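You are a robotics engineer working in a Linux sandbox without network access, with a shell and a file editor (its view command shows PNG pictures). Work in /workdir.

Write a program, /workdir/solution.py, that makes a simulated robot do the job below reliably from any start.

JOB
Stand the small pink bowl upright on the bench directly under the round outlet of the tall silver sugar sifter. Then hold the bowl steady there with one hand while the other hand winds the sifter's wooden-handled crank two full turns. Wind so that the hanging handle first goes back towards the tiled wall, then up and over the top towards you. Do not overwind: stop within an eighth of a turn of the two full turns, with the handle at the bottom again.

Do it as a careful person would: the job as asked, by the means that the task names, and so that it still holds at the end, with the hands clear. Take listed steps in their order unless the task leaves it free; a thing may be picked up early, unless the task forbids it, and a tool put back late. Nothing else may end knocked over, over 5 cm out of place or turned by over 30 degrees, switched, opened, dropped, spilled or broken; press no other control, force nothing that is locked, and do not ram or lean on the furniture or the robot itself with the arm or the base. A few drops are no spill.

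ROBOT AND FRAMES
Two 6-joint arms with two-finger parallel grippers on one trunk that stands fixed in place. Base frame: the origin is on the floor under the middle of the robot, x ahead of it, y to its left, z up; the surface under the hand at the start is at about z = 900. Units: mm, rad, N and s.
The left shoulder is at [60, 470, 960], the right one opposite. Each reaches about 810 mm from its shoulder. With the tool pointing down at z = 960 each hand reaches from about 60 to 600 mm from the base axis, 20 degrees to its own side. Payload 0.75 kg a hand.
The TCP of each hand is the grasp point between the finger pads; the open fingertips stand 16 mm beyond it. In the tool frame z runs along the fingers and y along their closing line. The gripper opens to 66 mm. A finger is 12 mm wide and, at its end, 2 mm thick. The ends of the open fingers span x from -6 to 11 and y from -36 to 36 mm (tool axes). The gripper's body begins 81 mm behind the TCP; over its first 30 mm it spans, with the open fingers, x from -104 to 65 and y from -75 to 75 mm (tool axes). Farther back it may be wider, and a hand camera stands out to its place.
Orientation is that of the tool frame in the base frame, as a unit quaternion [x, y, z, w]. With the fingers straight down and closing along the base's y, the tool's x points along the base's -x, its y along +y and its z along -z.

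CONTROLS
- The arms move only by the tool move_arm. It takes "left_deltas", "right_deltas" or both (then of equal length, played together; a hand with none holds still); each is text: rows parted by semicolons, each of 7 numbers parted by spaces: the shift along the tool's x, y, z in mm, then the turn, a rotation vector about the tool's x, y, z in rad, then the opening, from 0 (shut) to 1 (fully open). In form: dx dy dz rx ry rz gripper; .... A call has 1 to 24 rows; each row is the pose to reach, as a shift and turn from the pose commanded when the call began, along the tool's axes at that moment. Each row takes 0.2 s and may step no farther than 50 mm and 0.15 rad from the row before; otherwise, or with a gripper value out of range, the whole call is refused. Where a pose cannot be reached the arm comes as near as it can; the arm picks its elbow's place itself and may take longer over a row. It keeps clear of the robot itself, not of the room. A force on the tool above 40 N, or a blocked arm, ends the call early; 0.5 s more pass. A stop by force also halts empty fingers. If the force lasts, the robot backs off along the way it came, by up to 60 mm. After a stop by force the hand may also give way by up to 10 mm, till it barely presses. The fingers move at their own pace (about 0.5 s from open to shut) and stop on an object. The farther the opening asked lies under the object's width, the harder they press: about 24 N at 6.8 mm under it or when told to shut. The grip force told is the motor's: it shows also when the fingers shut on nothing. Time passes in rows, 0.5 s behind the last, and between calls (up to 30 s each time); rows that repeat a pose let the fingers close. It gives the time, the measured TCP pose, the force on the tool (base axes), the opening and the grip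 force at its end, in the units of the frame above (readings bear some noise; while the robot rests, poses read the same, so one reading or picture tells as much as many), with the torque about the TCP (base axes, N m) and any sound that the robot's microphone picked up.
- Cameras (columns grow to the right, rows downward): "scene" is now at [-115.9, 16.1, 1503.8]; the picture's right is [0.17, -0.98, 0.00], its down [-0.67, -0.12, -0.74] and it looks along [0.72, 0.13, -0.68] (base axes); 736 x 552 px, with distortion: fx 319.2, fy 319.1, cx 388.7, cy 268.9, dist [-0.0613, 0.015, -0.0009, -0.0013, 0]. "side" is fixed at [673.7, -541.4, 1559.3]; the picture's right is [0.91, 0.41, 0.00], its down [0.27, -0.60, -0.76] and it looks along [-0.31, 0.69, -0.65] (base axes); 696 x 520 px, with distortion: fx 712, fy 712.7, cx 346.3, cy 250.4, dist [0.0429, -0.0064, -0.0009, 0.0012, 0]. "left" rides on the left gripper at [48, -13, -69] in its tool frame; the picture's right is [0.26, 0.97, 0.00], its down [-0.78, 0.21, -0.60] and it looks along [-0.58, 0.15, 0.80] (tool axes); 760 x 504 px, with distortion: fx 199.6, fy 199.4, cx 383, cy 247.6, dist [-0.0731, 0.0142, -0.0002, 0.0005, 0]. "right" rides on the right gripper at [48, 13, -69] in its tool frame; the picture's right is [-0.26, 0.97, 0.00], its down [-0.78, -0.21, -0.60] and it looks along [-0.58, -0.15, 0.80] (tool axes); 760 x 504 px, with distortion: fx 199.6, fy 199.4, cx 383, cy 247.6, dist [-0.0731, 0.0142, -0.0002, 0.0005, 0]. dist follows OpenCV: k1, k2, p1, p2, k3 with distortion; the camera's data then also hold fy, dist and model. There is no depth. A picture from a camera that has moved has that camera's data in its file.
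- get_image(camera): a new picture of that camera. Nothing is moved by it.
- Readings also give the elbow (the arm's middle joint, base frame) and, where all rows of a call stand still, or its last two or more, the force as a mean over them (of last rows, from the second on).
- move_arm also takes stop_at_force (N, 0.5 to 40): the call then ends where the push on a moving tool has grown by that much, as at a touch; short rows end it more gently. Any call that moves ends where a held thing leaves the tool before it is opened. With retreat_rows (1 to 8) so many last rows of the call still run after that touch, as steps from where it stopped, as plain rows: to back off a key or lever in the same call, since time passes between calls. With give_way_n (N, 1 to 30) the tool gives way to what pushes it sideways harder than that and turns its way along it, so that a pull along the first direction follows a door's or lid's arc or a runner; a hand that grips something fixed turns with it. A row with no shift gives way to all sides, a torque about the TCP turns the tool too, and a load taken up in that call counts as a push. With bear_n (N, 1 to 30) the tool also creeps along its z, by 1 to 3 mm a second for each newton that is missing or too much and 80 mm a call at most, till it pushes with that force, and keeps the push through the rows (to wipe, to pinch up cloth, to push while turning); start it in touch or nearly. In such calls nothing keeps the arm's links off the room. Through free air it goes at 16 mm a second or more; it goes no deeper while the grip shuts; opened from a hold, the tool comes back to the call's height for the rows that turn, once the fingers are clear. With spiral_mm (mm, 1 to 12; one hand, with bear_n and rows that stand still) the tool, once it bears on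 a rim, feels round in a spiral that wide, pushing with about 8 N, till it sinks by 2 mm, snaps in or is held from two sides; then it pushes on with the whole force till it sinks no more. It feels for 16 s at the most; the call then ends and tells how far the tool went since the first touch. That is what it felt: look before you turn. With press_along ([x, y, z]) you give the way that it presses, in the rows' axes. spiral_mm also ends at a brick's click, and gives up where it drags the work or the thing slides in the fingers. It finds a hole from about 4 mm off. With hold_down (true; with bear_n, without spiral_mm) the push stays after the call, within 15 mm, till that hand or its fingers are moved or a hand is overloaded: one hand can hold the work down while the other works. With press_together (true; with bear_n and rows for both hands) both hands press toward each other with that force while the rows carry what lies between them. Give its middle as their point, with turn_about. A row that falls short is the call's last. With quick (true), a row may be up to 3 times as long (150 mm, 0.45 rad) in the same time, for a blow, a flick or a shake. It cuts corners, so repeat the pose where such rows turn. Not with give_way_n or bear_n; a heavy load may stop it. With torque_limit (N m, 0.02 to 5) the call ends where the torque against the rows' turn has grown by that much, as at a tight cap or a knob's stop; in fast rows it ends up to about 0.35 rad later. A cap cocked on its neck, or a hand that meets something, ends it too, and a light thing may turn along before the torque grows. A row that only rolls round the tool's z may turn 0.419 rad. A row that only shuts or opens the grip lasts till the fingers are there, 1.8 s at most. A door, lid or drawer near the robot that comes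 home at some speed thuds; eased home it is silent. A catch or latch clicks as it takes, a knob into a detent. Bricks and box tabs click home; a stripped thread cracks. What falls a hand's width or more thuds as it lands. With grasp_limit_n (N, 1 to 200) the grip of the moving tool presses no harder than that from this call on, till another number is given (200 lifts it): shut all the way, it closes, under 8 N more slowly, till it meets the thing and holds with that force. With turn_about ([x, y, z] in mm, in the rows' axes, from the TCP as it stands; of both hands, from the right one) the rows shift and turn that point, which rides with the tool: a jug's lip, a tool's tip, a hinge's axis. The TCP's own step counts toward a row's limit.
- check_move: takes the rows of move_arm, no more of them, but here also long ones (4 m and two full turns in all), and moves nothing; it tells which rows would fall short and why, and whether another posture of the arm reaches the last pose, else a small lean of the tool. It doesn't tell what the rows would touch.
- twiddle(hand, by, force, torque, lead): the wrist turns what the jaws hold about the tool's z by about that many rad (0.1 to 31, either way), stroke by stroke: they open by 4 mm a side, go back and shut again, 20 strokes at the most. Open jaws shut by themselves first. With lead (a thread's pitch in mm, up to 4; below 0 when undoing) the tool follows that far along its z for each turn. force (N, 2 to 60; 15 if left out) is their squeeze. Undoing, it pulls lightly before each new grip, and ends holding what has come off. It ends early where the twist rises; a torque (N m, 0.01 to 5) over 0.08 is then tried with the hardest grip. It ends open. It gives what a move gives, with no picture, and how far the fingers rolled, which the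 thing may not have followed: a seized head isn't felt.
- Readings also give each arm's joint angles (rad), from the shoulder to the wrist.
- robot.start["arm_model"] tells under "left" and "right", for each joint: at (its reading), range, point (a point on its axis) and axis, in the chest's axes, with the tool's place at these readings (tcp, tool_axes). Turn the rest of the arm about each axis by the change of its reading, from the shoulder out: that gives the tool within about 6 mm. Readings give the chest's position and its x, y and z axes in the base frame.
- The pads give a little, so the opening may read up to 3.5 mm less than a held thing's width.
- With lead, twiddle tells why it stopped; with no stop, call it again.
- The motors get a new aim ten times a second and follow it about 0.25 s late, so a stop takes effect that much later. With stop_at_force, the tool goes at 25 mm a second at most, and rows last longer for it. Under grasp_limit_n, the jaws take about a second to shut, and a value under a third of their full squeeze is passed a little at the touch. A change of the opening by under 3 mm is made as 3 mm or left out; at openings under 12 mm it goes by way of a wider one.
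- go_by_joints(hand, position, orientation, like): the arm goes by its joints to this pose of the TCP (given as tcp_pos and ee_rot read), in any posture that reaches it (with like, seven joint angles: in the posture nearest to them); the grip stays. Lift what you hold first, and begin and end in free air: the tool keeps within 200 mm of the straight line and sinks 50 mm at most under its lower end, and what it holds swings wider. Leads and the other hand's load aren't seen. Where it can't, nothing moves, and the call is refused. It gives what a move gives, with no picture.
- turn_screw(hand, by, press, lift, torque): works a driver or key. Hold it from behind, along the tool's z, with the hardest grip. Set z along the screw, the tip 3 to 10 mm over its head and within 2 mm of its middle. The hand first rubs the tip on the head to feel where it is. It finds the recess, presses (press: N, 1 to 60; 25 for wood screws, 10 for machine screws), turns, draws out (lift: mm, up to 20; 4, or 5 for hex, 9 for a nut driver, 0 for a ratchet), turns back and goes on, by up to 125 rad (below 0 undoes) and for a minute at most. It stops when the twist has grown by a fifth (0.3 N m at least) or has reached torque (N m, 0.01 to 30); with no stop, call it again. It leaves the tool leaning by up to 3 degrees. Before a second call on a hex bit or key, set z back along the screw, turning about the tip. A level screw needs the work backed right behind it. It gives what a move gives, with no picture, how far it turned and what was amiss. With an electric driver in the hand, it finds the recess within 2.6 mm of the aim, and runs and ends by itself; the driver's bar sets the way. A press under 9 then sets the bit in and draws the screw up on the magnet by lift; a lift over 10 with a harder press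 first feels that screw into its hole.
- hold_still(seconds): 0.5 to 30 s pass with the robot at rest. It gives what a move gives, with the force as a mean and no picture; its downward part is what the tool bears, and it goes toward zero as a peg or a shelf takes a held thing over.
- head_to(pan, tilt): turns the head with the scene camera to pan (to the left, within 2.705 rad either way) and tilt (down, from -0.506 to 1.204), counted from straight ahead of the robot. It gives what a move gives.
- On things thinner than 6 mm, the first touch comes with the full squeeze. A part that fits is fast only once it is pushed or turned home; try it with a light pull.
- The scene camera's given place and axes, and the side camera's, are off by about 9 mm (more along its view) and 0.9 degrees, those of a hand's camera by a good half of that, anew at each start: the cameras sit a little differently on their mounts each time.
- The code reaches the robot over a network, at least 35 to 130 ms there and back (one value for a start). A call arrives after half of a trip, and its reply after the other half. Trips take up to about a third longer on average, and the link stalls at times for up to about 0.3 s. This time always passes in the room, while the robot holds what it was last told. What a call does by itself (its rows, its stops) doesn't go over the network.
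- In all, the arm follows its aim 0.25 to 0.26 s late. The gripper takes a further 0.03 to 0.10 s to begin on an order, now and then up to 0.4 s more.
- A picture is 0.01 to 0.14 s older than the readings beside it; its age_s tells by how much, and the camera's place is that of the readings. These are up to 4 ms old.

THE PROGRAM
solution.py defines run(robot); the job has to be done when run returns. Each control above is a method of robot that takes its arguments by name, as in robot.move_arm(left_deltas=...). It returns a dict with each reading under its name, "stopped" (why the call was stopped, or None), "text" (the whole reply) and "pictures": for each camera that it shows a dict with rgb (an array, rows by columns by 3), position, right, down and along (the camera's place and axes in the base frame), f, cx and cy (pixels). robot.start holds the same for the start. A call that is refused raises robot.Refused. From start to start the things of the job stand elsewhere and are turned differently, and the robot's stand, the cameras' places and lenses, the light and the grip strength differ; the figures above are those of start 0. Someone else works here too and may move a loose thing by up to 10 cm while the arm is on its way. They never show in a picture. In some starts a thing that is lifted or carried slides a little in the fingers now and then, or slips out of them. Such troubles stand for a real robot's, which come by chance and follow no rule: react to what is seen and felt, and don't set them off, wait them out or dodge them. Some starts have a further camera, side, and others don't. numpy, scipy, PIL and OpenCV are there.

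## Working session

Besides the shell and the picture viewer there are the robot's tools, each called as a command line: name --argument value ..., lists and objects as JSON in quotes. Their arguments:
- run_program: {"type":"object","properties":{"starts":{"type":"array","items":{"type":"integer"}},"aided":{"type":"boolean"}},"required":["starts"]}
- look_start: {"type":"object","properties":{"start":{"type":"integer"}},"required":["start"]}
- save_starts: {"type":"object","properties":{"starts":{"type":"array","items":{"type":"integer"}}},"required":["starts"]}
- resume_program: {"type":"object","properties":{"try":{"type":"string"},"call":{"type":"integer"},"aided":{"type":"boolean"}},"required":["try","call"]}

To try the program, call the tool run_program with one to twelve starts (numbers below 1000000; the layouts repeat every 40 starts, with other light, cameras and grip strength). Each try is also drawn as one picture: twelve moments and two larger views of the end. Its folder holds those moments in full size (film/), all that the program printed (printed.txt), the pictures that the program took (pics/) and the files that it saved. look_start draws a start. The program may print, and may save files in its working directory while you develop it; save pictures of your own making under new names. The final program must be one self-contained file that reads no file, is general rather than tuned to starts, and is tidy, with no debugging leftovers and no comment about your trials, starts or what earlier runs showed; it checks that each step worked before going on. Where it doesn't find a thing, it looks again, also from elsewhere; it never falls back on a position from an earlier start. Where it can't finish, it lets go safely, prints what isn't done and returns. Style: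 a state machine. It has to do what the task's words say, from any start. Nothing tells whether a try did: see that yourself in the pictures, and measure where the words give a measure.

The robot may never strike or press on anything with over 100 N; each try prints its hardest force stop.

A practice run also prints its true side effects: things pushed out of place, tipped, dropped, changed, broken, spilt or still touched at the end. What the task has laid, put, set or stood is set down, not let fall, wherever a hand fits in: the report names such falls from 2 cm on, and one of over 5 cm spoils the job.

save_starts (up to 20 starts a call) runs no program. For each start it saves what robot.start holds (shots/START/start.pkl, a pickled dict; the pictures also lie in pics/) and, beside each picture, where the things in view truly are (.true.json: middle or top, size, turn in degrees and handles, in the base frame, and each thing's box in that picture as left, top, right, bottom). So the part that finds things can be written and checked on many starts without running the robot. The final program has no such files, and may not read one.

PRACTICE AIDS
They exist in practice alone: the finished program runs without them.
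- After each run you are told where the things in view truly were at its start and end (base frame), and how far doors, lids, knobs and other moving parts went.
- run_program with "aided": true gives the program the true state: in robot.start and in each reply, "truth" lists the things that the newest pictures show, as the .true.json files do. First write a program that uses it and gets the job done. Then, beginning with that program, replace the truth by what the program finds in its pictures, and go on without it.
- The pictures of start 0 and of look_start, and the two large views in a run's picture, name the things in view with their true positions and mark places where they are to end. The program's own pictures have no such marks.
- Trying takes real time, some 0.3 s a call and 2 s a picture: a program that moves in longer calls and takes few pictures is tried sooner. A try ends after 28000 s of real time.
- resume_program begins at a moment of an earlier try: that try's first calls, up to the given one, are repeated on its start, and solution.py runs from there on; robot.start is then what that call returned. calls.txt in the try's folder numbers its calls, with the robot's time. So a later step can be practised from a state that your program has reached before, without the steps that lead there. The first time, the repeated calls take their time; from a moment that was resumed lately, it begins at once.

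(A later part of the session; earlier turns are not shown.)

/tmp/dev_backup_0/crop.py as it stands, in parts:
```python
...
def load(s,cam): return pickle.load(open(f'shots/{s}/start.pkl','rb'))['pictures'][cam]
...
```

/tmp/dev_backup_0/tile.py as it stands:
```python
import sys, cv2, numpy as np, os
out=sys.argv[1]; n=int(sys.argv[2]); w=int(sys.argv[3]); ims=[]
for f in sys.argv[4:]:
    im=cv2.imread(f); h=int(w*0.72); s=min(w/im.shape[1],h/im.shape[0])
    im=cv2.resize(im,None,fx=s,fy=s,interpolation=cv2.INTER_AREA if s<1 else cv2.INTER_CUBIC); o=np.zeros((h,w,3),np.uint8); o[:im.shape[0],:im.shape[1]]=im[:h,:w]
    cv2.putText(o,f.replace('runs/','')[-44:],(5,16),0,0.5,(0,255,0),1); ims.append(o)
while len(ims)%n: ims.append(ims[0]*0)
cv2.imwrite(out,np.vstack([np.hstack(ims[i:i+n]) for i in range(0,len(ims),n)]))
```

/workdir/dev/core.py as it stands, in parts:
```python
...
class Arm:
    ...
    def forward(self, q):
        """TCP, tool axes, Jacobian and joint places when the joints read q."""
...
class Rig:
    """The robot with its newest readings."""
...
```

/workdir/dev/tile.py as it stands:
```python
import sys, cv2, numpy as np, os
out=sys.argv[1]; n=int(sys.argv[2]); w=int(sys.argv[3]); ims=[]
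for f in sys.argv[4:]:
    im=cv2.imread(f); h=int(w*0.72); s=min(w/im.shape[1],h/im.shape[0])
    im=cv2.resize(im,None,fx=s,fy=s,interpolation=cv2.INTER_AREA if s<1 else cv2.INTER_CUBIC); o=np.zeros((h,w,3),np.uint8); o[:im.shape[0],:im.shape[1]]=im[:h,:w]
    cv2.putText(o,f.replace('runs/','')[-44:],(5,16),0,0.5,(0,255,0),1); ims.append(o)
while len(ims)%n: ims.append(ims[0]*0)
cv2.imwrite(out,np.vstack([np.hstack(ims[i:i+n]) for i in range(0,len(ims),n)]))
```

```bash
cd /workdir; cut -c1-150 runs/018_start11/printed.txt | head -130
```

```text
== survey  call 0 t=0
scene sifter [642.9  72.9 901.4] 0.4508068263530731
== find_bowl  call 7 t=18
  10 bowl [407.   2. 928.] tilt 5 clear 0.56 pink 0.77 | tilt 0 err [ 3. -1.  0.] | gap 66.0
  12 l z [1. 5. 2.] [-2.7  2.9  1.6] clear 0.49 n 733 spot [3. 3. 1.]
  12 bowl [282. -22. 926.] tilt 5 clear 0.22 pink 0.69 | tilt 0 err [-122.  -25.   -2.] | gap 66.0
== take_bowl  call 12 t=25
dip 60 homing False
  14 bowl [414.   3. 923.] tilt 1 clear 0.71 pink 0.79 | tilt 0 err [10. -0. -5.] | gap 30.0
  16 bowl [412.   1. 922.] tilt 2 clear 0.58 pink 0.77 | tilt 0 err [ 8. -2. -6.] | gap 30.0
  21 bowl [407.   6. 922.] tilt 7 clear 0.58 pink 0.70 | tilt 0 err [ 3.  3. -6.] | gap 30.0
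== carry_bowl  call 23 t=40
  25 bowl [409.   3. 935.] tilt 4 clear 0.42 pink 0.77 | tilt 3 err [6. 1. 0.] | gap 3.4
  27 bowl [485.  34. 928.] tilt 3 clear 0.44 pink 0.75 | tilt 1 err [ 8.  2. -0.] | gap 3.3
  30 bowl [521.  53. 927.] tilt 2 clear 0.46 pink 0.77 | tilt 1 err [ 8.  1. -1.] | gap 3.3
== back_off  call 34 t=52
  38 bowl [519.  59. 926.] tilt 5 clear 0.66 pink 0.72 | tilt 0 err [ 8.  5. -2.] | gap 30.4
== take_bowl  call 38 t=56
dip 42 homing True
  41 l z [-1.  3. -1.] [-0.5  0.5  0.3] clear 0.59 n 282 spot [5. 6. 7.]
  41 bowl [521.  57. 929.] tilt 4 clear 0.64 pink 0.85 | tilt 0 err [10.  3.  1.] | gap 30.4
  43 l z [ 2. -0. -5.] [-0.6 -0.8  0.1] clear 0.58 n 193 spot [4. 9. 7.]
  43 bowl [515.  59. 929.] tilt 1 clear 0.59 pink 0.80 | tilt 0 err [4. 5. 1.] | gap 30.4
  46 l z [ 4. -2. -3.] [-1.3 -0.3  0.5] clear 0.68 n 86 spot [ 2. 10.  4.]
  46 bowl [513.  59. 928.] tilt 1 clear 0.65 pink 0.73 | tilt 0 err [ 2.  5. -0.] | gap 30.4
== carry_bowl  call 47 t=68
  50 l z [-0.  2. -2.] [-0.1 -0.9 -0.6] clear 0.75 n 158 spot [1. 9. 1.]
  50 bowl [522.  52. 936.] tilt 3 clear 0.34 pink 0.80 | tilt 6 err [-0.  2. -0.] | gap 7.0
   STOP call 51 stopped in row 6 (left hand): the held thing left the tool; the commanded pose is now the measured one
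== back_off  call 51 t=73
  55 l z [-1. -3.  0.] [ 0.5 -0.   0.7] clear 0.56 n 451 spot [-0. 11.  0.]
  55 bowl [561.  65. 929.] tilt 5 clear 0.58 pink 0.76 | tilt 0 err [1. 5. 1.] | gap 30.0
== take_bowl  call 55 t=77
dip 42 homing True
  57 l z [-1. -1. -0.] [ 0.2 -0.2  0.2] clear 0.59 n 460 spot [-0.  8.  0.]
  57 bowl [562.  65. 926.] tilt 5 clear 0.62 pink 0.84 | tilt 0 err [ 2.  5. -2.] | gap 30.0
  59 l z [ 1. -0.  1.] [-0.1 -0.1 -0.1] clear 0.59 n 362 spot [-1.  7.  0.]
  59 bowl [560.  64. 929.] tilt 2 clear 0.58 pink 0.80 | tilt 0 err [-0.  4.  1.] | gap 30.0
  63 l z [ 1. -2.  1.] [ 0.3 -0.   0.2] clear 0.64 n 286 spot [-0.  7.  0.]
  63 bowl [561.  64. 928.] tilt 1 clear 0.59 pink 0.72 | tilt 0 err [1. 4. 0.] | gap 30.0
== carry_bowl  call 64 t=89
  67 l z [ 0. -1. -0.] [ 0.1 -0.2  0.4] clear 0.59 n 366 spot [ 0.  6. -0.]
  67 bowl [570.  59. 938.] tilt 3 clear 0.36 pink 0.80 | tilt 3 err [ 1.  1. -0.] | gap 6.9
  70 l z [ 0. -2.  1.] [ 0.3 -0.   0.3] clear 0.52 n 390 spot [ 0.  6. -0.]
  70 bowl [644.  80. 937.] tilt 2 clear 0.41 pink 0.79 | tilt 3 err [1. 5. 1.] | gap 6.9
  72 l z [ 0. -1.  1.] [ 0.2  0.1 -0. ] clear 0.56 n 398 spot [ 1.  6. -0.]
  72 bowl [646.  67. 935.] tilt 2 clear 0.40 pink 0.82 | tilt 3 err [ 5. -2. -4.] | gap 6.9
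  75 l z [ 0. -1.  1.] [0.4 0.  0.3] clear 0.56 n 428 spot [ 1.  5. -0.]
  75 bowl [643.  75. 937.] tilt 2 clear 0.38 pink 0.81 | tilt 3 err [ 5. -2. -4.] | gap 6.9
== check_bowl  call 77 t=104
  79 l z [-1. -1. -0.] [0.2 0.  0.3] clear 0.56 n 413 spot [ 2.  5. -0.]
  79 bowl [641.  82. 927.] tilt 1 clear 0.62 pink 0.70 | tilt 0 err [ 2.  5. -1.] | gap 29.8
miss 6.7978156379971875
  81 l z [-0. -1. -0.] [ 0.  -0.   0.4] clear 0.54 n 416 spot [ 2.  5. -0.]
  81 bowl [636.  81. 926.] tilt 1 clear 0.34 pink 0.75 | tilt 0 err [ 3.  2. -2.] | gap 3.4
== face_crank  call 81 t=109
== find_crank  call 83 t=120
  84 r z [ -4. -13.   8.] [ 4.9  2.8 -0.3] clear 0.59 n 235 spot [ 2.  5. -0.] angle 2 score 0.48 (true 0.0)
== take_handle  call 84 t=120
  86 r z [ 2. -0.  0.] [0.7 0.1 0.2] clear 0.56 n 359 spot [-1. -3. -0.] angle 1 score 0.46 (true 0.0)
  90 r z [ 4. -2.  1.] [ 0.9 -0.7  0.5] clear 0.30 n 364 spot [-0. -3. -0.] angle None (true 12.6)
       phase 33 lag 6 open 0 gap 16.1 | handle y -127 side 11.7 depth 30.8 | f [17.  5.  0.] q [ 50. 110.  30.  48.  71. 159.]
  94 r z [ 3. -1. -0.] [ 0.3  0.5 -0.5] clear 0.40 n 501 spot [-0. -3. -0.] angle 55 score 0.29 (true 40.2)
       phase 65 lag 9 open 31 gap 32.4 | handle y -121 side 14.5 depth 17.8 | f [-11.  -5.  -6.] q [ 53. 113.  27.  18.  43. 162.]
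  96 r z [-2.  5. -2.] [ 0.7 -0.2  0.8] clear 0.68 n 405 spot [ 1. -2. -1.] angle 80 score 0.58 (true 81.1)
       phase 97 lag 16 open 31 gap 31.9 | handle y -110 side -3.1 depth 3.4 | f [-15. -10.  -4.] q [ 54. 114.  30.   0.   6. 160.]
  98 r z [ 8. -6. -2.] [ 0.2  0.1 -1. ] clear 0.63 n 361 spot [ 2. -3. -1.] angle 123 score 0.46 (true 122.5)
       phase 128 lag 5 open 31 gap 31.5 | handle y -101 side -1.5 depth -8.2 | f [-14. -11.  -0.] q [ 55. 116.  30.   4. -31. 136.]
  100 r z [ 1. -0. -0.] [-0.2  0.3  0.1] clear 0.58 n 340 spot [ 2. -2. -1.] angle 153 score 0.43 (true 153.0)
       phase 160 lag 7 open 31 gap 31.5 | handle y -98 side -2.8 depth -12.8 | f [-1. -1.  1.] q [ 53. 119.  29. -22. -63. 141.]
  102 r z [ 3.  1. -1.] [-0.2 -0.8  0.3] clear 0.46 n 296 spot [ 2. -2. -1.] angle 189 score 0.33 (true 188.8)
       phase 192 lag 3 open 31 gap 31.2 | handle y -97 side -2.2 depth -11.1 | f [11.  4.  2.] q [ 53. 121.  34. -29. -96. 126.]
== leave_handle  call 102 t=143
== find_crank  call 104 t=147
  105 r z [2. 1. 5.] [-1.1  0.9  0.1] clear 0.67 n 208 spot [ 3. -2. -2.] angle 188 score 0.48 (true 188.8)
== take_handle  call 106 t=152
  108 r z [ 1. -0. -1.] [ 1.1 -0.2  0.3] clear 0.51 n 715 spot [ 4. -3. -1.] angle 189 score 0.43 (true 188.8)
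  112 r z [ 0. -1.  0.] [ 0.1 -0.2  0.7] clear 0.53 n 510 spot [ 4. -3. -1.] angle 215 score 0.42 (true 215.4)
       phase -141 lag 4 open 31 gap 31.8 | handle y -96 side 2.1 depth -13.7 | f [18.  9.  7.] q [ 55.  75.  35.  52. 108. 180.]
  114 r z [ 0. -0.  4.] [0.3 0.7 0.4] clear 0.38 n 689 spot [ 5. -4. -2.] angle 254 score 0.36 (true 251.4)
       phase -111 lag -4 open 31 gap 31.6 | handle y -102 side 1.1 depth -3.0 | f [ 2. -1.  3.] q [ 56.  79.  32.  51. 128. 200.]
  118 r z [-1. -0. -1.] [ 0.2 -0.2 -0. ] clear 0.42 n 593 spot [ 5. -4. -0.] angle 274 score 0.37 (true 275.1)
       phase -80 lag 5 open 0 gap 19.3 | handle y -121 side 0.2 depth 19.2 | f [-5. -3.  0.] q [ 56.  88.  26.  50. 138. 210.]
  122 r z [ 1. -0. -2.] [ 0.4 -0.4 -0.1] clear 0.49 n 529 spot [ 5. -4. -1.] angle 311 score 0.39 (true 312.5)
       phase -50 lag -1 open 0 gap 23.6 | handle y -105 side -0.4 depth -3.8 | f [-4.  2.  5.] q [ 55.  94.  26.  51. 133. 206.]
  124 r z [-1.  0.  0.] [ 0.6 -0.2  0.1] clear 0.46 n 496 spot [ 5. -4. -1.] angle 343 score 0.40 (true 342.7)
       phase -20 lag -3 open 0 gap 23.1 | handle y -108 side 0.5 depth 1.2 | f [9. 9. 5.] q [ 52. 100.  29.  51. 115. 193.]
  127 r z [-1. -0. -0.] [ 0.6 -0.3  0.2] clear 0.55 n 406 spot [ 5. -4. -2.] angle 364 score 0.48 (true 363.8)
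       phase 10 lag 7 open 31 gap 31.9 | handle y -123 side -5.7 depth 15.9 | f [-16.  -7.  -2.] q [ 50. 105.  29.  50.  94. 174.]
  129 r z [ 1.  0. -0.] [0.5 0.3 0.9] clear 0.59 n 360 spot [ 5. -4. -2.] angle 385 score 0.48 (true 385.7)
       phase 41 lag 16 open 31 gap 31.8 | handle y -127 side -8.0 depth 26.8 | f [ 8.  1. -3.] q [ 51. 108.  32.  43.  62. 156.]
  131 r z [-0.  1. -2.] [-0.1 -0.1  0.3] clear 0.61 n 534 spot [ 5. -5. -2.] angle 423 score 0.56 (true 423.4)
       phase 71 lag 8 open 31 gap 31.0 | handle y -114 side -2.7 depth 6.0 | f [14.  2. -2.] q [ 53. 111.  29.  17.  31. 161.]
  133 r z [-2.  7. -7.] [-0.8  0.4  0.4] clear 0.68 n 387 spot [ 5. -5. -2.] angle 457 score 0.56 (true 457.7)
       phase 101 lag 4 open 31 gap 31.6 | handle y -106 side 6.0 depth -4.0 | f [-8.  5. -5.] q [ 54. 116.  26.   9.   1. 150.]
  135 r z [-1. -2.  6.] [ 0.  -1.2  0.3] clear 0.62 n 334 spot [ 6. -5. -2.] angle 485 score 0.45 (true 487.2)
       phase 131 lag 6 open 31 gap 31.6 | handle y -104 side -3.6 depth -6.6 | f [-12.  -9.  -2.] q [ 55. 117.  27.   3. -32. 137.]
  137 r z [ 1. -1. -0.] [-0.4  0.2 -0.4] clear 0.61 n 345 spot [ 6. -6. -2.] angle 514 score 0.44 (true 514.4)
       phase 162 lag 8 open 31 gap 31.5 | handle y -94 side -4.1 depth -16.7 | f [12.  8. -2.] q [ 53. 119.  30. -24. -66. 142.]
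  139 r z [ 3.  0. -1.] [-0.  -0.6  0.4] clear 0.48 n 288 spot [ 6. -6. -2.] angle 554 score 0.35 (true 553.0)
       phase 192 lag -2 open 31 gap 31.0 | handle y -101 side -2.6 depth -2.5 | f [15.  9.  0.] q [ 53. 118.  36. -29. -97. 126.]
== leave_handle  call 139 t=196
== find_crank  call 141 t=200
  142 r z [1. 1. 5.] [-1.1  0.6 -0. ] clear 0.61 n 175 spot [ 6. -6. -2.] angle 552 score 0.47 (true 553.1)
== take_handle  call 143 t=206
  145 r z [ 3.  1. -2.] [ 1.  -0.3  0.1] clear 0.51 n 714 spot [ 6. -6. -2.] angle 553 score 0.44 (true 553.1)
  149 r z [ 0. -1.  1.] [ 0.7 -0.1  0.4] clear 0.50 n 423 spot [ 7. -6. -2.] angle 581 score 0.44 (true 580.6)
       phase -138 lag 1 open 31 gap 30.4 | handle y -103 side 1.7 depth -3.9 | f [ 8.  4. -0.] q [ 55.  79.  29.  51. 114. 185.]
  151 r z [-0. -1.  5.] [0.1 0.9 0.1] clear 0.39 n 684 spot [ 7. -6. -2.] angle 616 score 0.34 (true 613.8)
       phase -109 lag -5 open 31 gap 30.6 | handle y -105 side 0.5 depth 0.7 | f [-9. -8. -4.] q [ 56.  80.  32.  51. 129. 201.]
  155 r z [-0. -0. -3.] [ 0.4 -0.2 -0.2] clear 0.42 n 590 spot [ 7. -6. -1.] angle 635 score 0.37 (true 636.4)
       phase -80 lag 5 open 0 gap 20.7 | handle y -116 side 0.1 depth 11.7 | f [4. 3. 6.] q [ 56.  86.  30.  51. 136. 208.]
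== leave_handle  call 157 t=228
== find_crank  call 159 t=231
  160 r z [-0. -0. -0.] [ 0.4 -0.4  0.1] clear 0.54 n 551 spot [ 7. -6. -2.] angle 641 score 0.47 (true 641.9)
== take_handle  call 160 t=231
  163 r z [-0.  0. -0.] [ 0.6 -0.4 -0.2] clear 0.54 n 426 spot [ 7. -6. -2.] angle 642 score 0.49 (true 641.9)
  168 r z [-1. -0. -1.] [ 0.6 -0.2 -0.1] clear 0.52 n 511 spot [ 7. -6. -3.] angle 663 score 0.42 (true 663.9)
       phase -50 lag 6 open 0 gap 19.2 | handle y -118 side -0.2 depth 18.6 | f [-15.  -5.   0.] q [ 55.  94.  28.  51. 133. 206.]
  172 r z [ 1. -1. -1.] [ 0.4 -0.1  0.6] clear 0.45 n 495 spot [ 7. -6. -3.] angle 697 score 0.40 (true 699.1)
       phase -22 lag 1 open 0 gap 23.2 | handle y -108 side -1.1 depth 1.2 | f [-7. -1.  2.] q [ 52. 101.  26.  50. 120. 196.]
  175 r z [-2. -0.  1.] [ 0.2 -0.5  0.2] clear 0.52 n 477 spot [ 7. -6. -3.] angle 719 score 0.48 (true 719.4)
       phase 6 lag 7 open 31 gap 31.0 | handle y -132 side -4.9 depth 27.1 | f [-4. -2. -4.] q [ 49. 104.  33.  51.  93. 176.]
== leave_handle  call 175 t=254
== find_crank  call 177 t=258
  178 r z [ 0. -0. -2.] [ 0.5 -0.  -0. ] clear 0.60 n 413 spot [ 7. -6. -3.] angle 718 score 0.47 (true 719.4)
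== let_go  call 178 t=258
  184 l z [ 2.  0. -1.] [-0.   0.2 -0. ] clear 0.58 n 405 spot [ 2.  5. -0.]
  184 bowl [638.  83. 927.] tilt 5 clear 0.66 pink 0.78 | tilt 0 err [ 5.  4. -1.] | gap 30.4
```

View /workdir/runs/018_start11/film.png

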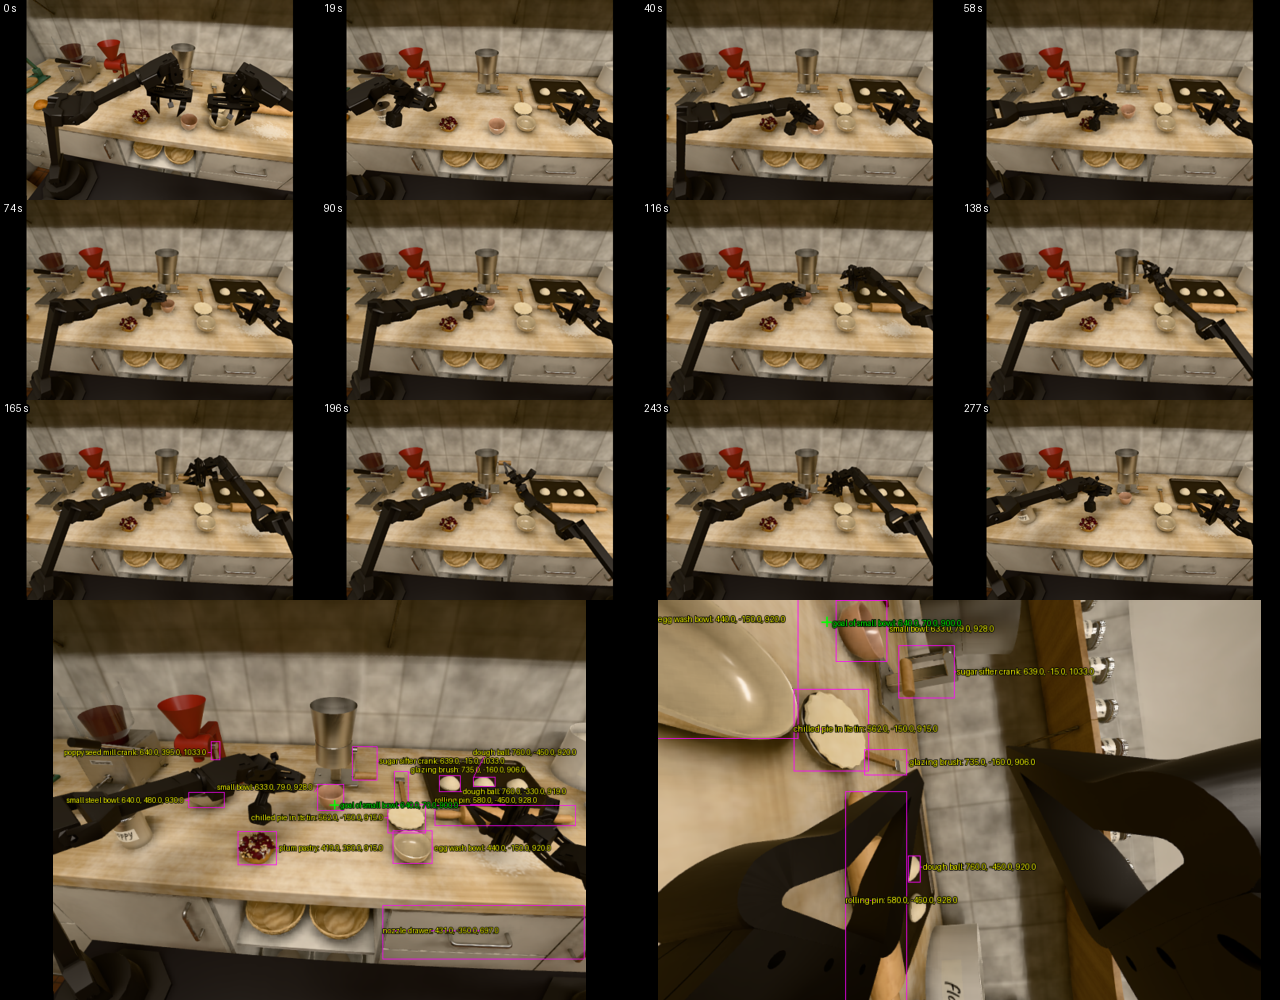

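```bash
cd /workdir; cat > dev/werr.py <<'EOF'
exec(open('/workdir/dev/vis.py').read())
class Fake:
    def __init__(s,st): s.start=st
for run in sys.argv[1:]:
    log=pickle.load(open('/workdir/runs/%s/log.pkl'%run,'rb')); st=pickle.load(open('/workdir/runs/%s/states.pkl'%run,'rb')); rig=Rig(Fake(log[0][2])); arm=rig.right; nows=[]; now={}
    for n,k,d in log: now={**now,**d}; nows.append(now)
    print(run)
    for (i,name),s in st.items():
        if name in('wind','leave_handle'):
            rig.now=nows[i]; arm.__dict__.update(s['right']); j=s['job']
            print('%4d %-5s phase %4.0f lag %4.0f open %2.0f'%(i,name[:5],j['phase'],j['phase']+j['laps']-j['angle'],arm.opening),'hand-plan',np.round(arm.forward(arm.angles)[0]-arm.forward(arm.goal)[0]),'dq',np.round(1000*(arm.angles-arm.goal)),'way',arm.way[:3])
EOF
python dev/werr.py 018_start11 018_start2; head -60 runs/018_start2/printed.txt | cut -c1-150
```

```text
018_start11
  87 wind  phase    1 lag    0 open 50 hand-plan [  2.  -0. -12.] dq [ -1.  45. -58.  -9.  28.  25.] way [1.  1.  0.5]
  91 wind  phase   33 lag    6 open  0 hand-plan [  4.  -0. -28.] dq [ -3.  38.   5.  10. -18.  -8.] way [1.  1.  0.5]
  94 wind  phase   65 lag    9 open 31 hand-plan [  7.  -5. -30.] dq [-10.  48. -30. -10.  34.   7.] way [1.  1.  0.5]
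  96 wind  phase   97 lag   16 open 31 hand-plan [  2.   3. -21.] dq [  3.  21.   3. -97.  14. 100.] way [1.  1.  0.5]
  98 wind  phase  128 lag    5 open 31 hand-plan [ 3. -0. -9.] dq [-1. 10.  3. 10. -3. -6.] way [1.  1.  0.5]
 100 wind  phase  160 lag    7 open 31 hand-plan [  2.   3. -10.] dq [ 3. 17. -9.  7.  9.  0.] way [-1.   1.   0.5]
 102 wind  phase  192 lag    3 open 31 hand-plan [-0.  5. -8.] dq [  6.  24. -25.  -0.   8.  10.] way [1.  0.5 1. ]
 102 leave phase  192 lag    3 open 31 hand-plan [-0.  5. -8.] dq [  6.  24. -25.  -0.   8.  10.] way [1.  0.5 1. ]
 109 wind  phase -171 lag    0 open 50 hand-plan [ 1.  0. -5.] dq [-1.  9. -7. -1.  8.  7.] way [1.  1.  0.5]
 112 wind  phase -141 lag    4 open 31 hand-plan [-4.  0.  9.] dq [  3. -40.  56.   9. -32. -25.] way [ 1.  -1.  -0.5]
 114 wind  phase -111 lag   -4 open 31 hand-plan [-4.  3. -2.] dq [  7. -12.  28.   4.  -5. -11.] way [1.  1.  0.5]
 118 wind  phase  -80 lag    5 open  0 hand-plan [ 4. -2. -8.] dq [ -4.  31. -40.  -9.  20.   9.] way [-1.   1.   0.5]
 122 wind  phase  -50 lag   -1 open  0 hand-plan [ 1. -0.  1.] dq [  0.  18. -37.  -6.  14.   8.] way [-1.   1.   0.5]
 124 wind  phase  -20 lag   -3 open  0 hand-plan [ 3. -0. -2.] dq [ -2.  10.  -9.  -1. -10.   2.] way [-1.   1.   0.5]
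 127 wind  phase   10 lag    7 open 31 hand-plan [ 3. -5. -7.] dq [ -7.  11.  -9. -10.  14.   4.] way [-1.   1.   0.5]
 129 wind  phase   41 lag   16 open 31 hand-plan [  4.  -2. -17.] dq [ -3.  12.  22.  -2. -20. -15.] way [1.  1.  0.5]
 131 wind  phase   71 lag    8 open 31 hand-plan [  3.  -1. -10.] dq [-3. 17. -4.  2. -8.  1.] way [1.  1.  0.5]
 133 wind  phase  101 lag    4 open 31 hand-plan [  1.   5. -16.] dq [  4.  42. -42. -32.  16.  32.] way [1.  1.  0.5]
 135 wind  phase  131 lag    6 open 31 hand-plan [ 1.  1. -4.] dq [  1.  20. -28.   0.   8.   5.] way [1.  1.  0.5]
 137 wind  phase  162 lag    8 open 31 hand-plan [  0.   5. -13.] dq [ 5. 14.  8.  2. -8. -0.] way [-1.   1.   0.5]
 139 wind  phase  192 lag   -2 open 31 hand-plan [-5.  6. -2.] dq [ 9.  1.  5. -3. -8. -0.] way [1.  0.5 1. ]
 139 leave phase  192 lag   -2 open 31 hand-plan [-5.  6. -2.] dq [ 9.  1.  5. -3. -8. -0.] way [1.  0.5 1. ]
 146 wind  phase -167 lag    0 open 50 hand-plan [ 1. -1. -2.] dq [ -1.  13. -23. -10.  13.  16.] way [1.  1.  0.5]
 149 wind  phase -138 lag    1 open 31 hand-plan [-2.  1.  2.] dq [ 3. -0. -7. -2.  5. -1.] way [ 1.  -1.  -0.5]
 151 wind  phase -109 lag   -5 open 31 hand-plan [-3.  3. -6.] dq [ 6. -3. 21.  3. -2. -6.] way [1.  1.  0.5]
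 155 wind  phase  -80 lag    5 open  0 hand-plan [ 2. -1. -2.] dq [-2.  2.  3. -5. -5. -2.] way [-1.   1.   0.5]
 157 leave phase  -80 lag    5 open  0 hand-plan [-3. -0. 15.] dq [  3. -29.  14.  -2. -12.  -1.] way [ 1.  -1.  -0.5]
 164 wind  phase  -78 lag    0 open 50 hand-plan [ 0. -1. -1.] dq [ -1.   8. -13.  -1.  11.   3.] way [1.  1.  0.5]
 168 wind  phase  -50 lag    6 open  0 hand-plan [-0.  0. -7.] dq [  2.  16. -14.  -6.  12.   4.] way [-1.   1.   0.5]
 172 wind  phase  -22 lag    1 open  0 hand-plan [ 1. -0. -1.] dq [  1.  22. -42. -13.  21.  17.] way [-1.   1.   0.5]
 175 wind  phase    6 lag    7 open 31 hand-plan [  7.  -7. -13.] dq [-11.   3.  33.  -7. -27.  -4.] way [-1.   1.   0.5]
 175 leave phase    6 lag    7 open 31 hand-plan [  7.  -7. -13.] dq [-11.   3.  33.  -7. -27.  -4.] way [-1.   1.   0.5]
018_start2
  73 wind  phase   -1 lag    0 open 50 hand-plan [-1.  1.  1.] dq [  2.  -7.  11.   0. -10.   0.] way [1.  1.  0.5]
  76 wind  phase   31 lag    5 open 31 hand-plan [-0. -1. -3.] dq [-2. -1.  6.  0.  5.  1.] way [1.  1.  0.5]
  78 wind  phase   63 lag    4 open 31 hand-plan [ 2. -3. -4.] dq [-4. -2.  9. -2.  2.  4.] way [-1.   1.   0.5]
  80 wind  phase   95 lag    2 open 31 hand-plan [ 2. -5.  3.] dq [ -7.  -8.  11.   3. -13.  -5.] way [-1.   1.   0.5]
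  82 wind  phase  128 lag    0 open 31 hand-plan [ 1. -4.  4.] dq [-5. -8.  9.  1. -7. -1.] way [-1.   1.   0.5]
  84 wind  phase  160 lag    1 open 31 hand-plan [-1. -3.  6.] dq [ -2. -15.  13.   4.  -5.  -1.] way [-1.   1.   0.5]
  86 wind  phase  192 lag   -1 open 31 hand-plan [-4. -1.  8.] dq [  2. -12.  -0.  -4.  -4.   1.] way [1.  1.  0.5]
  86 leave phase  192 lag   -1 open 31 hand-plan [-4. -1.  8.] dq [  2. -12.  -0.  -4.  -4.   1.] way [1.  1.  0.5]
  93 wind  phase -166 lag    0 open 50 hand-plan [ 0.  0. -6.] dq [-1.  6. -0.  0. 10.  7.] way [1.  1.  0.5]
  96 wind  phase -134 lag    2 open 31 hand-plan [-6. -0.  9.] dq [  5. -13.  -5.  -1.  16.  -1.] way [ 1.  -1.  -0.5]
 100 wind  phase -101 lag   -4 open  0 hand-plan [-1.  1. -1.] dq [ 2.  2. -2.  0.  4. -4.] way [1.  1.  0.5]
 102 leave phase  -64 lag    8 open  0 hand-plan [0. 0. 0.] dq [0. 0. 0. 0. 0. 0.] way [0. 0. 0.]
 108 wind  phase  -73 lag    0 open 50 hand-plan [-0. -1. -1.] dq [-1. -5. 10.  0. -1.  1.] way [1.  1.  0.5]
 112 wind  phase  -44 lag    4 open  0 hand-plan [ 0. -1. -9.] dq [  1.  15.  -9. -11.  14.   2.] way [-1.   1.   0.5]
 116 wind  phase  -14 lag    0 open  0 hand-plan [-1. -0.  0.] dq [ 1. -2.  0. -1.  4. -3.] way [-1.   1.   0.5]
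 119 wind  phase   15 lag    3 open 31 hand-plan [ 3. -3. -1.] dq [-5. -0.  2. -2. -1.  2.] way [-1.   1.   0.5]
 121 wind  phase   45 lag    4 open 31 hand-plan [ 2. -4. -1.] dq [-7. -1.  3.  9.  5. -9.] way [1.  1.  0.5]
 123 wind  phase   74 lag    6 open 31 hand-plan [ 4. -5. -3.] dq [-8. -1.  7. -4. -1.  1.] way [-1.   1.   0.5]
 125 wind  phase  104 lag    4 open 31 hand-plan [ 4. -5. -2.] dq [-9.  1.  0.  1.  4. -2.] way [1.  1.  0.5]
 127 wind  phase  133 lag    2 open 31 hand-plan [ 3. -4.  3.] dq [-7. -1. -9. -0.  7. -0.] way [-1.   1.   0.5]
 129 wind  phase  163 lag    0 open 31 hand-plan [ 1. -2.  6.] dq [ -2.  -2. -12.   5.   4.  -4.] way [1.  1.  0.5]
 131 wind  phase  192 lag   -0 open 31 hand-plan [-3.  1.  4.] dq [ 3. -3. -5. -4. -4.  0.] way [1.  1.  0.5]
 131 leave phase  192 lag   -0 open 31 hand-plan [-3.  1.  4.] dq [ 3. -3. -5. -4. -4.  0.] way [1.  1.  0.5]
 138 wind  phase -167 lag    0 open 50 hand-plan [-1.  0. -1.] dq [ 2. -2.  3. -6.  7. 16.] way [1.  1.  0.5]
 141 wind  phase -138 lag    1 open 31 hand-plan [-4.  1.  5.] dq [ 5. -4. -6. -0.  6. -6.] way [ 1.  -1.  -0.5]
 143 wind  phase -109 lag   -2 open 31 hand-plan [-5.  3. -1.] dq [ 8. -5.  8.  0.  4. -2.] way [1.  1.  0.5]
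 147 wind  phase  -81 lag   -1 open  0 hand-plan [ 1. -1. -4.] dq [-1. -0. 11. -3. -2. -3.] way [-1.   1.   0.5]
 149 wind  phase  -52 lag   -1 open  0 hand-plan [ 2. -2. -7.] dq [-2.  7.  8. -7. -5. -2.] way [-1.   1.   0.5]
 151 wind  phase  -23 lag    0 open  0 hand-plan [ 1. -2. -8.] dq [-2. 11. -3. -7. 10.  5.] way [-1.   1.   0.5]
 154 wind  phase    6 lag    4 open 31 hand-plan [ 3. -3. -4.] dq [-5.  2.  8. -1. -6. -9.] way [-1.   1.   0.5]
 154 leave phase    6 lag    4 open 31 hand-plan [ 3. -3. -4.] dq [-5.  2.  8. -1. -6. -9.] way [-1.   1.   0.5]
== survey  call 0 t=0
scene sifter [585.9 121.7 905.8] 0.40736356377601624
== find_bowl  call 8 t=20
  11 bowl [325.  43. 931.] tilt 5 clear 0.65 pink 0.84 | tilt 0 err [5. 2. 3.] | gap 66.1
  13 l z [ 0. -1.  2.] [-5.3  2.8  0.5] clear 0.47 n 734 spot [-4.  2.  6.]
  13 bowl [225. 318. 929.] tilt 11 clear 0.32 pink 0.21 | tilt 0 err [-95. 277.   1.] | gap 66.1
== take_bowl  call 13 t=26
dip 60 homing False
  15 bowl [326.  40. 921.] tilt 1 clear 0.72 pink 0.78 | tilt 0 err [ 6. -1. -7.] | gap 29.9
  17 bowl [399.   4. 929.] tilt 2 clear 0.70 pink 0.86 | tilt 0 err [7. 5. 1.] | gap 29.9
== take_bowl  call 19 t=35
dip 60 homing False
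  21 bowl [399.  -0. 921.] tilt 1 clear 0.73 pink 0.81 | tilt 0 err [ 7.  1. -7.] | gap 29.9
  23 bowl [397.   1. 924.] tilt 1 clear 0.59 pink 0.86 | tilt 0 err [ 5.  2. -4.] | gap 29.9
  25 bowl [392.   6. 922.] tilt 7 clear 0.54 pink 0.81 | tilt 0 err [-0.  7. -6.] | gap 29.9
== carry_bowl  call 30 t=45
  33 bowl [395.   1. 941.] tilt 2 clear 0.43 pink 0.79 | tilt 0 err [ 5.  3. -1.] | gap 7.0
  35 bowl [442.  67. 939.] tilt 3 clear 0.41 pink 0.80 | tilt 1 err [ 3.  6. -0.] | gap 7.0
  37 bowl [467. 101. 940.] tilt 2 clear 0.42 pink 0.78 | tilt 0 err [ 4.  6. -1.] | gap 7.0
== check_bowl  call 39 t=54
  41 bowl [465. 104. 927.] tilt 3 clear 0.59 pink 0.81 | tilt 0 err [ 2.  8. -1.] | gap 29.9
miss 124.62199891988959
== take_bowl  call 43 t=59
dip 42 homing True
  45 l z [ 0.  4. -0.] [-0.7  0.5  0.2] clear 0.56 n 304 spot [-1.  6.  5.]
  45 bowl [467. 100. 928.] tilt 3 clear 0.68 pink 0.89 | tilt 0 err [ 4.  4. -0.] | gap 29.9
  47 l z [ 2.  1. -4.] [-0.3 -0.6 -0.2] clear 0.61 n 217 spot [-1.  9.  7.]
  47 bowl [461. 102. 929.] tilt 1 clear 0.58 pink 0.83 | tilt 0 err [-2.  6.  1.] | gap 29.9
  50 l z [ 1. -3. -3.] [-0.7 -0.6  0.6] clear 0.69 n 90 spot [-3. 10.  4.]
  50 bowl [460. 104. 928.] tilt 1 clear 0.61 pink 0.78 | tilt 0 err [-3.  8.  0.] | gap 29.9
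== carry_bowl  call 51 t=69
  54 l z [ 1. -1. -1.] [ 0.2 -0.5  0.3] clear 0.70 n 155 spot [-5.  9.  1.]
  54 bowl [462.  97. 937.] tilt 3 clear 0.38 pink 0.82 | tilt 3 err [-6.  4. -0.] | gap 9.0
  56 l z [ 0.  1. -0.] [-0.1 -0.4  0.2] clear 0.55 n 388 spot [-5.  8. -0.]
  56 bowl [541. 115. 937.] tilt 2 clear 0.38 pink 0.82 | tilt 3 err [-6.  3. -3.] | gap 9.0
  58 l z [ 0. -2.  0.] [ 0.4 -0.4  0.5] clear 0.48 n 408 spot [-6.  8. -1.]
  58 bowl [588. 129. 936.] tilt 1 clear 0.39 pink 0.80 | tilt 3 err [-5.  3. -4.] | gap 9.0
  61 l z [ 0. -0.  0.] [-0.  -0.3  0.2] clear 0.56 n 412 spot [-6.  7. -1.]
  61 bowl [586. 125. 938.] tilt 3 clear 0.38 pink 0.80 | tilt 3 err [-4.  1. -5.] | gap 9.0
== check_bowl  call 63 t=82
  65 l z [-1. -2. -0.] [ 0.1 -0.3  0.7] clear 0.44 n 367 spot [-6.  7. -1.]
  65 bowl [586. 132. 926.] tilt 2 clear 0.63 pink 0.77 | tilt 0 err [-6.  7. -2.] | gap 29.9
miss 7.366699570126718
  67 l z [-1. -1. -0.] [ 0.2 -0.5  0.8] clear 0.46 n 408 spot [-6.  6. -1.]
  67 bowl [585. 133. 927.] tilt 1 clear 0.37 pink 0.79 | tilt 1 err [-6.  9. -1.] | gap 7.5
== face_crank  call 67 t=88
== find_crank  call 69 t=96
  70 r z [ 7. -4. 13.] [ 2.2 -2.8  0.5] clear 0.56 n 263 spot [-7.  5. -1.] angle 0 score 0.44 (true 0.0)
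== take_handle  call 70 t=96
  72 r z [ 2. -1. -1.] [2.1 0.5 0.2] clear 0.61 n 470 spot [-6.  3. -2.] angle -1 score 0.48 (true 0.0)
  76 r z [-0. -2.  1.] [ 0.4 -0.3  0.5] clear 0.55 n 463 spot [-6.  1. -4.] angle 26 score 0.46 (true 27.7)
       phase 31 lag 5 open 31 gap 31.6 | handle y -111 side -4.5 depth 5.5 | f [-29. -20.  -6.] q [ 65.  89.  61.  32.  54. 170.]
  78 r z [-1. -1. -0.] [ 0.3 -0.3  0.2] clear 0.58 n 532 spot [-6. -0. -4.] angle 59 score 0.53 (true 59.9)
       phase 63 lag 4 open 31 gap 31.9 | handle y -113 side -4.5 depth 6.3 | f [-6. -3. -1.] q [ 66.  92.  61.   7.  21. 168.]
  80 r z [-1. -1.  1.] [-0.1  0.1  0.1] clear 0.67 n 440 spot [-6. -1. -4.] angle 93 score 0.55 (true 95.4)
       phase 95 lag 2 open 31 gap 31.6 | handle y -116 side -5.6 depth 7.1 | f [3. 0. 1.] q [ 65.  95.  61.   5. -16. 145.]
  82 r z [ 1. -0. -3.] [ 0.1 -0.6  0.6] clear 0.59 n 355 spot [-6. -1. -4.] angle 127 score 0.43 (true 126.8)
       phase 128 lag 0 open 31 gap 31.6 | handle y -114 side -3.0 depth 6.9 | f [5. 2. 1.] q [ 64.  97.  61. -12. -51. 136.]
  84 r z [-1. -0. -1.] [ 0.4  0.2 -0.1] clear 0.50 n 313 spot [-6. -2. -4.] angle 159 score 0.35 (true 159.2)
       phase 160 lag 1 open 31 gap 31.3 | handle y -115 side -4.5 depth 7.7 | f [-17. -14.   2.] q [ 62.  99.  61. -34. -84. 128.]
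```

```bash
cd /workdir; python dev/tile.py /tmp/a.png 2 760 runs/018_start11/ov_012.jpg runs/018_start11/ov_090.jpg runs/018_start11/ov_094.jpg runs/018_start11/ov_137.jpg
```

```text
(no output)
```

View /tmp/a.png

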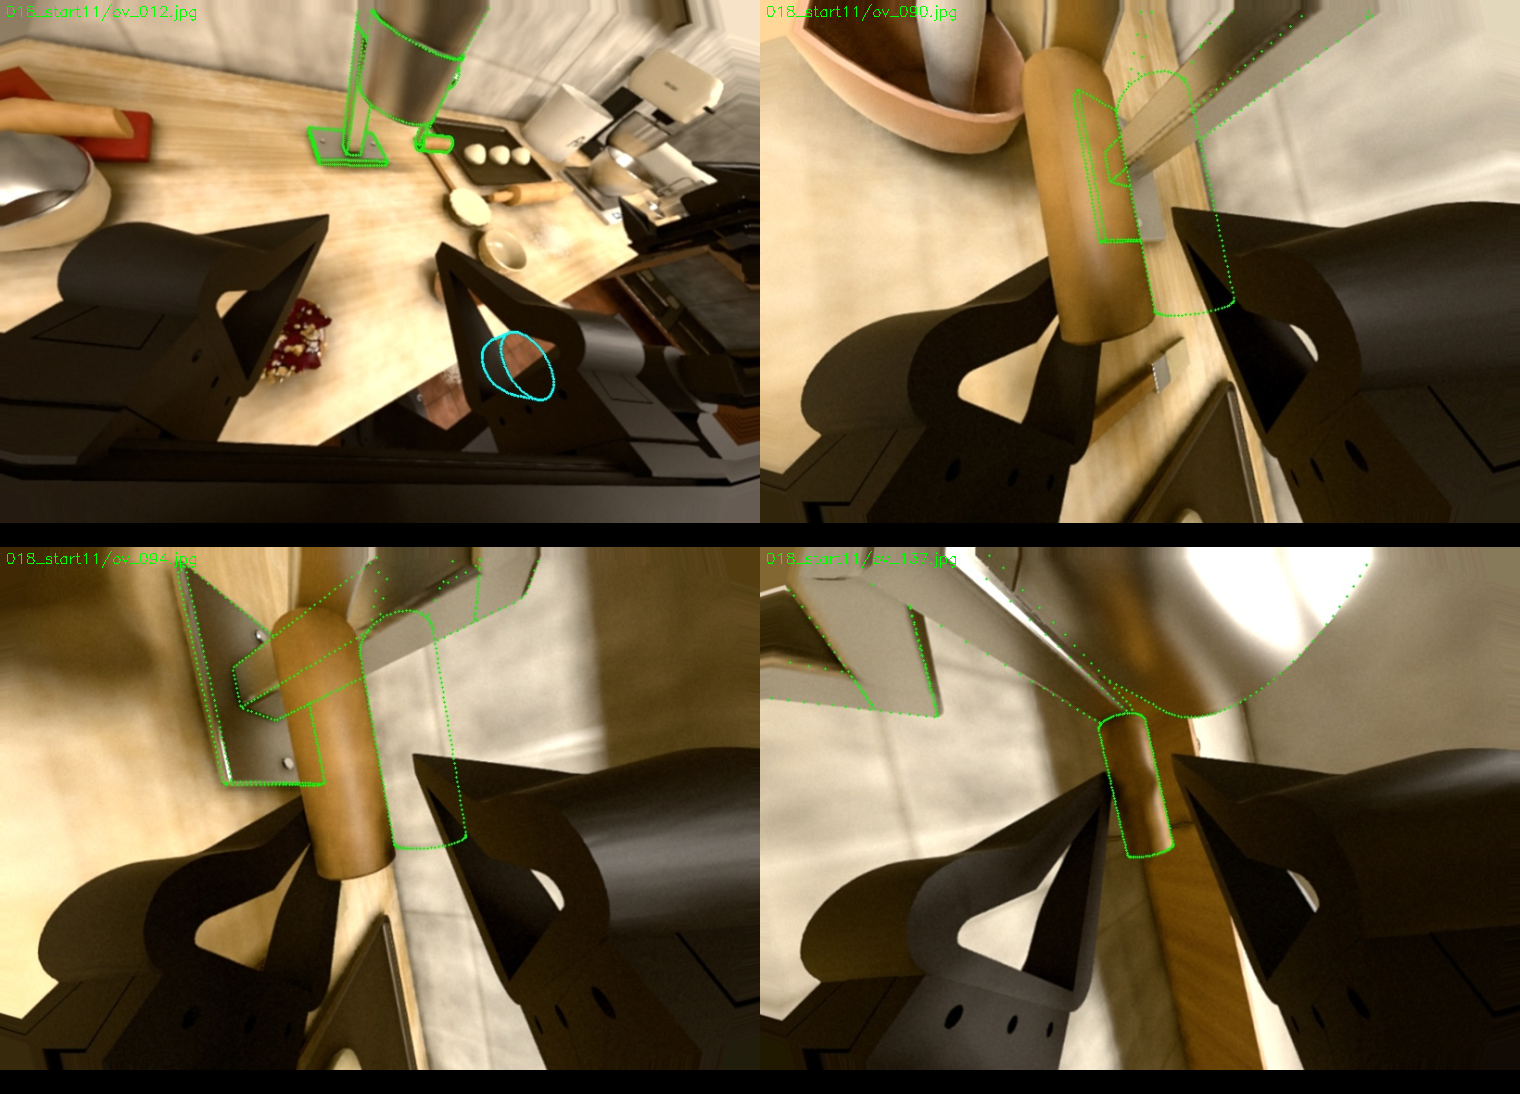

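```bash
cd /workdir; cat > dev/calls.py <<'EOF'
exec(open('/workdir/dev/vis.py').read())
run,side,a,b=sys.argv[1],sys.argv[2],int(sys.argv[3]),int(sys.argv[4])
log=pickle.load(open('/workdir/runs/%s/log.pkl'%run,'rb'))
for i,(n,k,d) in enumerate(log):
    if a<=i<=b and n!='get_image':
        rows=k.get(side+'_deltas','')
        print(i,n,'t=%.1f'%d['time_s'],len(rows.split(';')),{x:y for x,y in k.items() if 'deltas' not in x and x not in('like','orientation')},'pos',d[side+'_tcp_pos'],'q',np.round(np.array(d[side+'_joint angles'])[[0,1,3,4,5,6]]*1000),'gap',d[side+'_finger_gap'],'|',[l for l in d['text'].splitlines() if ':' not in l[:22] or 'short' in l or 'reach' in l])
EOF
python dev/calls.py 018_start11 right 81 109; python - <<'EOF'
import pickle
log=pickle.load(open('/workdir/runs/018_start11/log.pkl','rb')); print(log[87][2]['text']); print(log[85][2]['text'][:400])
EOF
```

```text
82 move_arm t=115.7 24 {} pos [663.6, -153.2, 1046.9] q [ 419.  733.  698.  278.  941. 1862.] gap 49.9 | ["right joints allow a turn about the tool's z of: [1.047, -4.887]"]
83 move_arm t=120.1 19 {} pos [641.2, -122.4, 1002.5] q [ 428.  995.  291.  400. 1300. 1883.] gap 49.9 | ["right joints allow a turn about the tool's z of: [1.047, -4.887]"]
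85 move_arm t=121.8 1 {} pos [643.3, -106.9, 1009.1] q [ 429. 1011.  276.  480. 1248. 1887.] gap 49.9 | ["right joints allow a turn about the tool's z of: [1.047, -4.887]"]
87 move_arm t=124.4 4 {} pos [645.5, -47.6, 1010.3] q [ 513. 1066.  239.  487. 1047. 1848.] gap 49.9 | ["right joints allow a turn about the tool's z of: [1.222, -4.887]"]
88 move_arm t=125.7 2 {} pos [645.9, -47.3, 1010.3] q [ 513. 1066.  239.  487. 1044. 1845.] gap 31.0 | ["right joints allow a turn about the tool's z of: [1.222, -4.887]"]
89 move_arm t=127.3 4 {} pos [696.0, -52.3, 1010.5] q [ 503. 1101.  283.  471.  723. 1602.] gap 31.3 | ["right joints allow a turn about the tool's z of: [1.396, -4.712]"]
91 move_arm t=130.7 2 {'grasp_limit_n': 10} pos [695.5, -51.0, 1006.7] q [ 504. 1098.  302.  480.  709. 1593.] gap 16.1 | ["right joints allow a turn about the tool's z of: [1.396, -4.712]"]
92 move_arm t=131.7 2 {} pos [695.4, -51.7, 1010.7] q [ 504. 1100.  288.  468.  717. 1613.] gap 31.0 | ["right joints allow a turn about the tool's z of: [1.396, -4.712]"]
93 move_arm t=133.2 4 {} pos [730.4, -59.9, 1035.2] q [ 529. 1133.  267.  185.  426. 1618.] gap 32.4 | ["right joints allow a turn about the tool's z of: [1.396, -4.712]"]
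95 move_arm t=135.7 4 {} pos [739.4, -59.9, 1088.4] q [ 543. 1136.  300.    5.   56. 1595.] gap 31.9 | ["right joints allow a turn about the tool's z of: [3.84, -6.283]"]
97 move_arm t=138.4 4 {} pos [725.6, -66.1, 1142.2] q [ 550. 1157.  300.   44. -314. 1361.] gap 31.5 | ["right joints allow a turn about the tool's z of: [1.571, -4.363]"]
99 move_arm t=140.7 4 {} pos [695.3, -70.5, 1171.0] q [ 527. 1192.  288. -225. -632. 1412.] gap 31.5 | ["right joints allow a turn about the tool's z of: [1.571, -4.363]"]
101 move_arm t=143.2 4 {} pos [650.2, -70.4, 1180.5] q [ 531. 1206.  335. -288. -958. 1258.] gap 31.2 | ["right joints allow a turn about the tool's z of: [1.745, -4.189]"]
103 move_arm t=145.9 6 {} pos [652.2, -149.4, 1174.9] q [  415.  1213.   403.  -286. -1258.  1211.] gap 50.2 | ["right joints allow a turn about the tool's z of: [1.745, -4.189]"]
104 go_by_joints t=146.8 1 {'hand': 'right', 'position': [640.8821396127399, -155.58263480724884, 1203.3659861182855]} pos [652.1, -148.7, 1167.3] q [  414.  1211.   428.  -297. -1278.  1211.] gap 50.2 | []
106 move_arm t=152.4 21 {} pos [619.4, -121.7, 1191.1] q [ 421.  744.  295.  504. 1183. 1751.] gap 50.2 | ["right joints allow a turn about the tool's z of: [1.222, -4.712]"]
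107 move_arm t=153.3 1 {} pos [629.6, -107.9, 1186.8] q [ 438.  778.  281.  503. 1103. 1700.] gap 50.2 | ["right joints allow a turn about the tool's z of: [1.396, -4.712]"]
109 move_arm t=156.2 4 {} pos [633.1, -50.1, 1183.7] q [ 529.  833.  290.  504.  867. 1583.] gap 50.2 | ["right joints allow a turn about the tool's z of: [1.396, -4.712]"]
time_s: 124.4
left_tcp_pos: [645.0, 121.4, 962.1]
left_ee_rot: [0.907, -0.086, 0.387, 0.139]
left_force: [-13.9, 8.1, 0.0]
left_ft_torque: [-0.14, -0.33, -0.05]
left_finger_gap: 3.4
left_gripper_force: 10.9
left_joint angles: [0.565, 0.695, 0.0, 1.07, -0.187, 0.539, -2.646]
left_elbow: [261.0, 342.9, 1151.9]
right_tcp_pos: [645.5, -47.6, 1010.3]
right_ee_rot: [0.579, 0.684, 0.436, -0.079]
right_force: [-0.1, -1.7, 4.0]
right_ft_torque: [-0.32, 0.34, 0.17]
right_finger_gap: 49.9
right_gripper_force: 0.1
right_joint angles: [0.513, 1.066, 0.0, 0.239, 0.487, 1.047, 1.848]
right_elbow: [314.2, -327.0, 1053.1]
right joints allow a turn about the tool's z of: [1.222, -4.887]
chest position: [-0.0, 0.2, 959.8]
chest axes: [[1.0, 0.0, 0.0], [0.0, 1.0, 0.0], [0.0, 0.0, 1.0]]
head pan, tilt: [0.08, 0.651]
time_s: 121.8
left_tcp_pos: [645.0, 121.4, 962.1]
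left_ee_rot: [0.907, -0.086, 0.387, 0.139]
left_force: [-13.9, 9.1, 0.1]
left_ft_torque: [-0.16, -0.34, -0.08]
left_finger_gap: 3.4
left_gripper_force: 11.2
left_joint angles: [0.565, 0.695, 0.0, 1.072, -0.187, 0.539, -2.646]
left_elbow: [261.0, 342.9, 1151.9]
right_tcp_pos: [643.3, -106.9, 1009.1]
right_ee_rot: [0.621, 0.689, 0.361, -0.101]
right_
```

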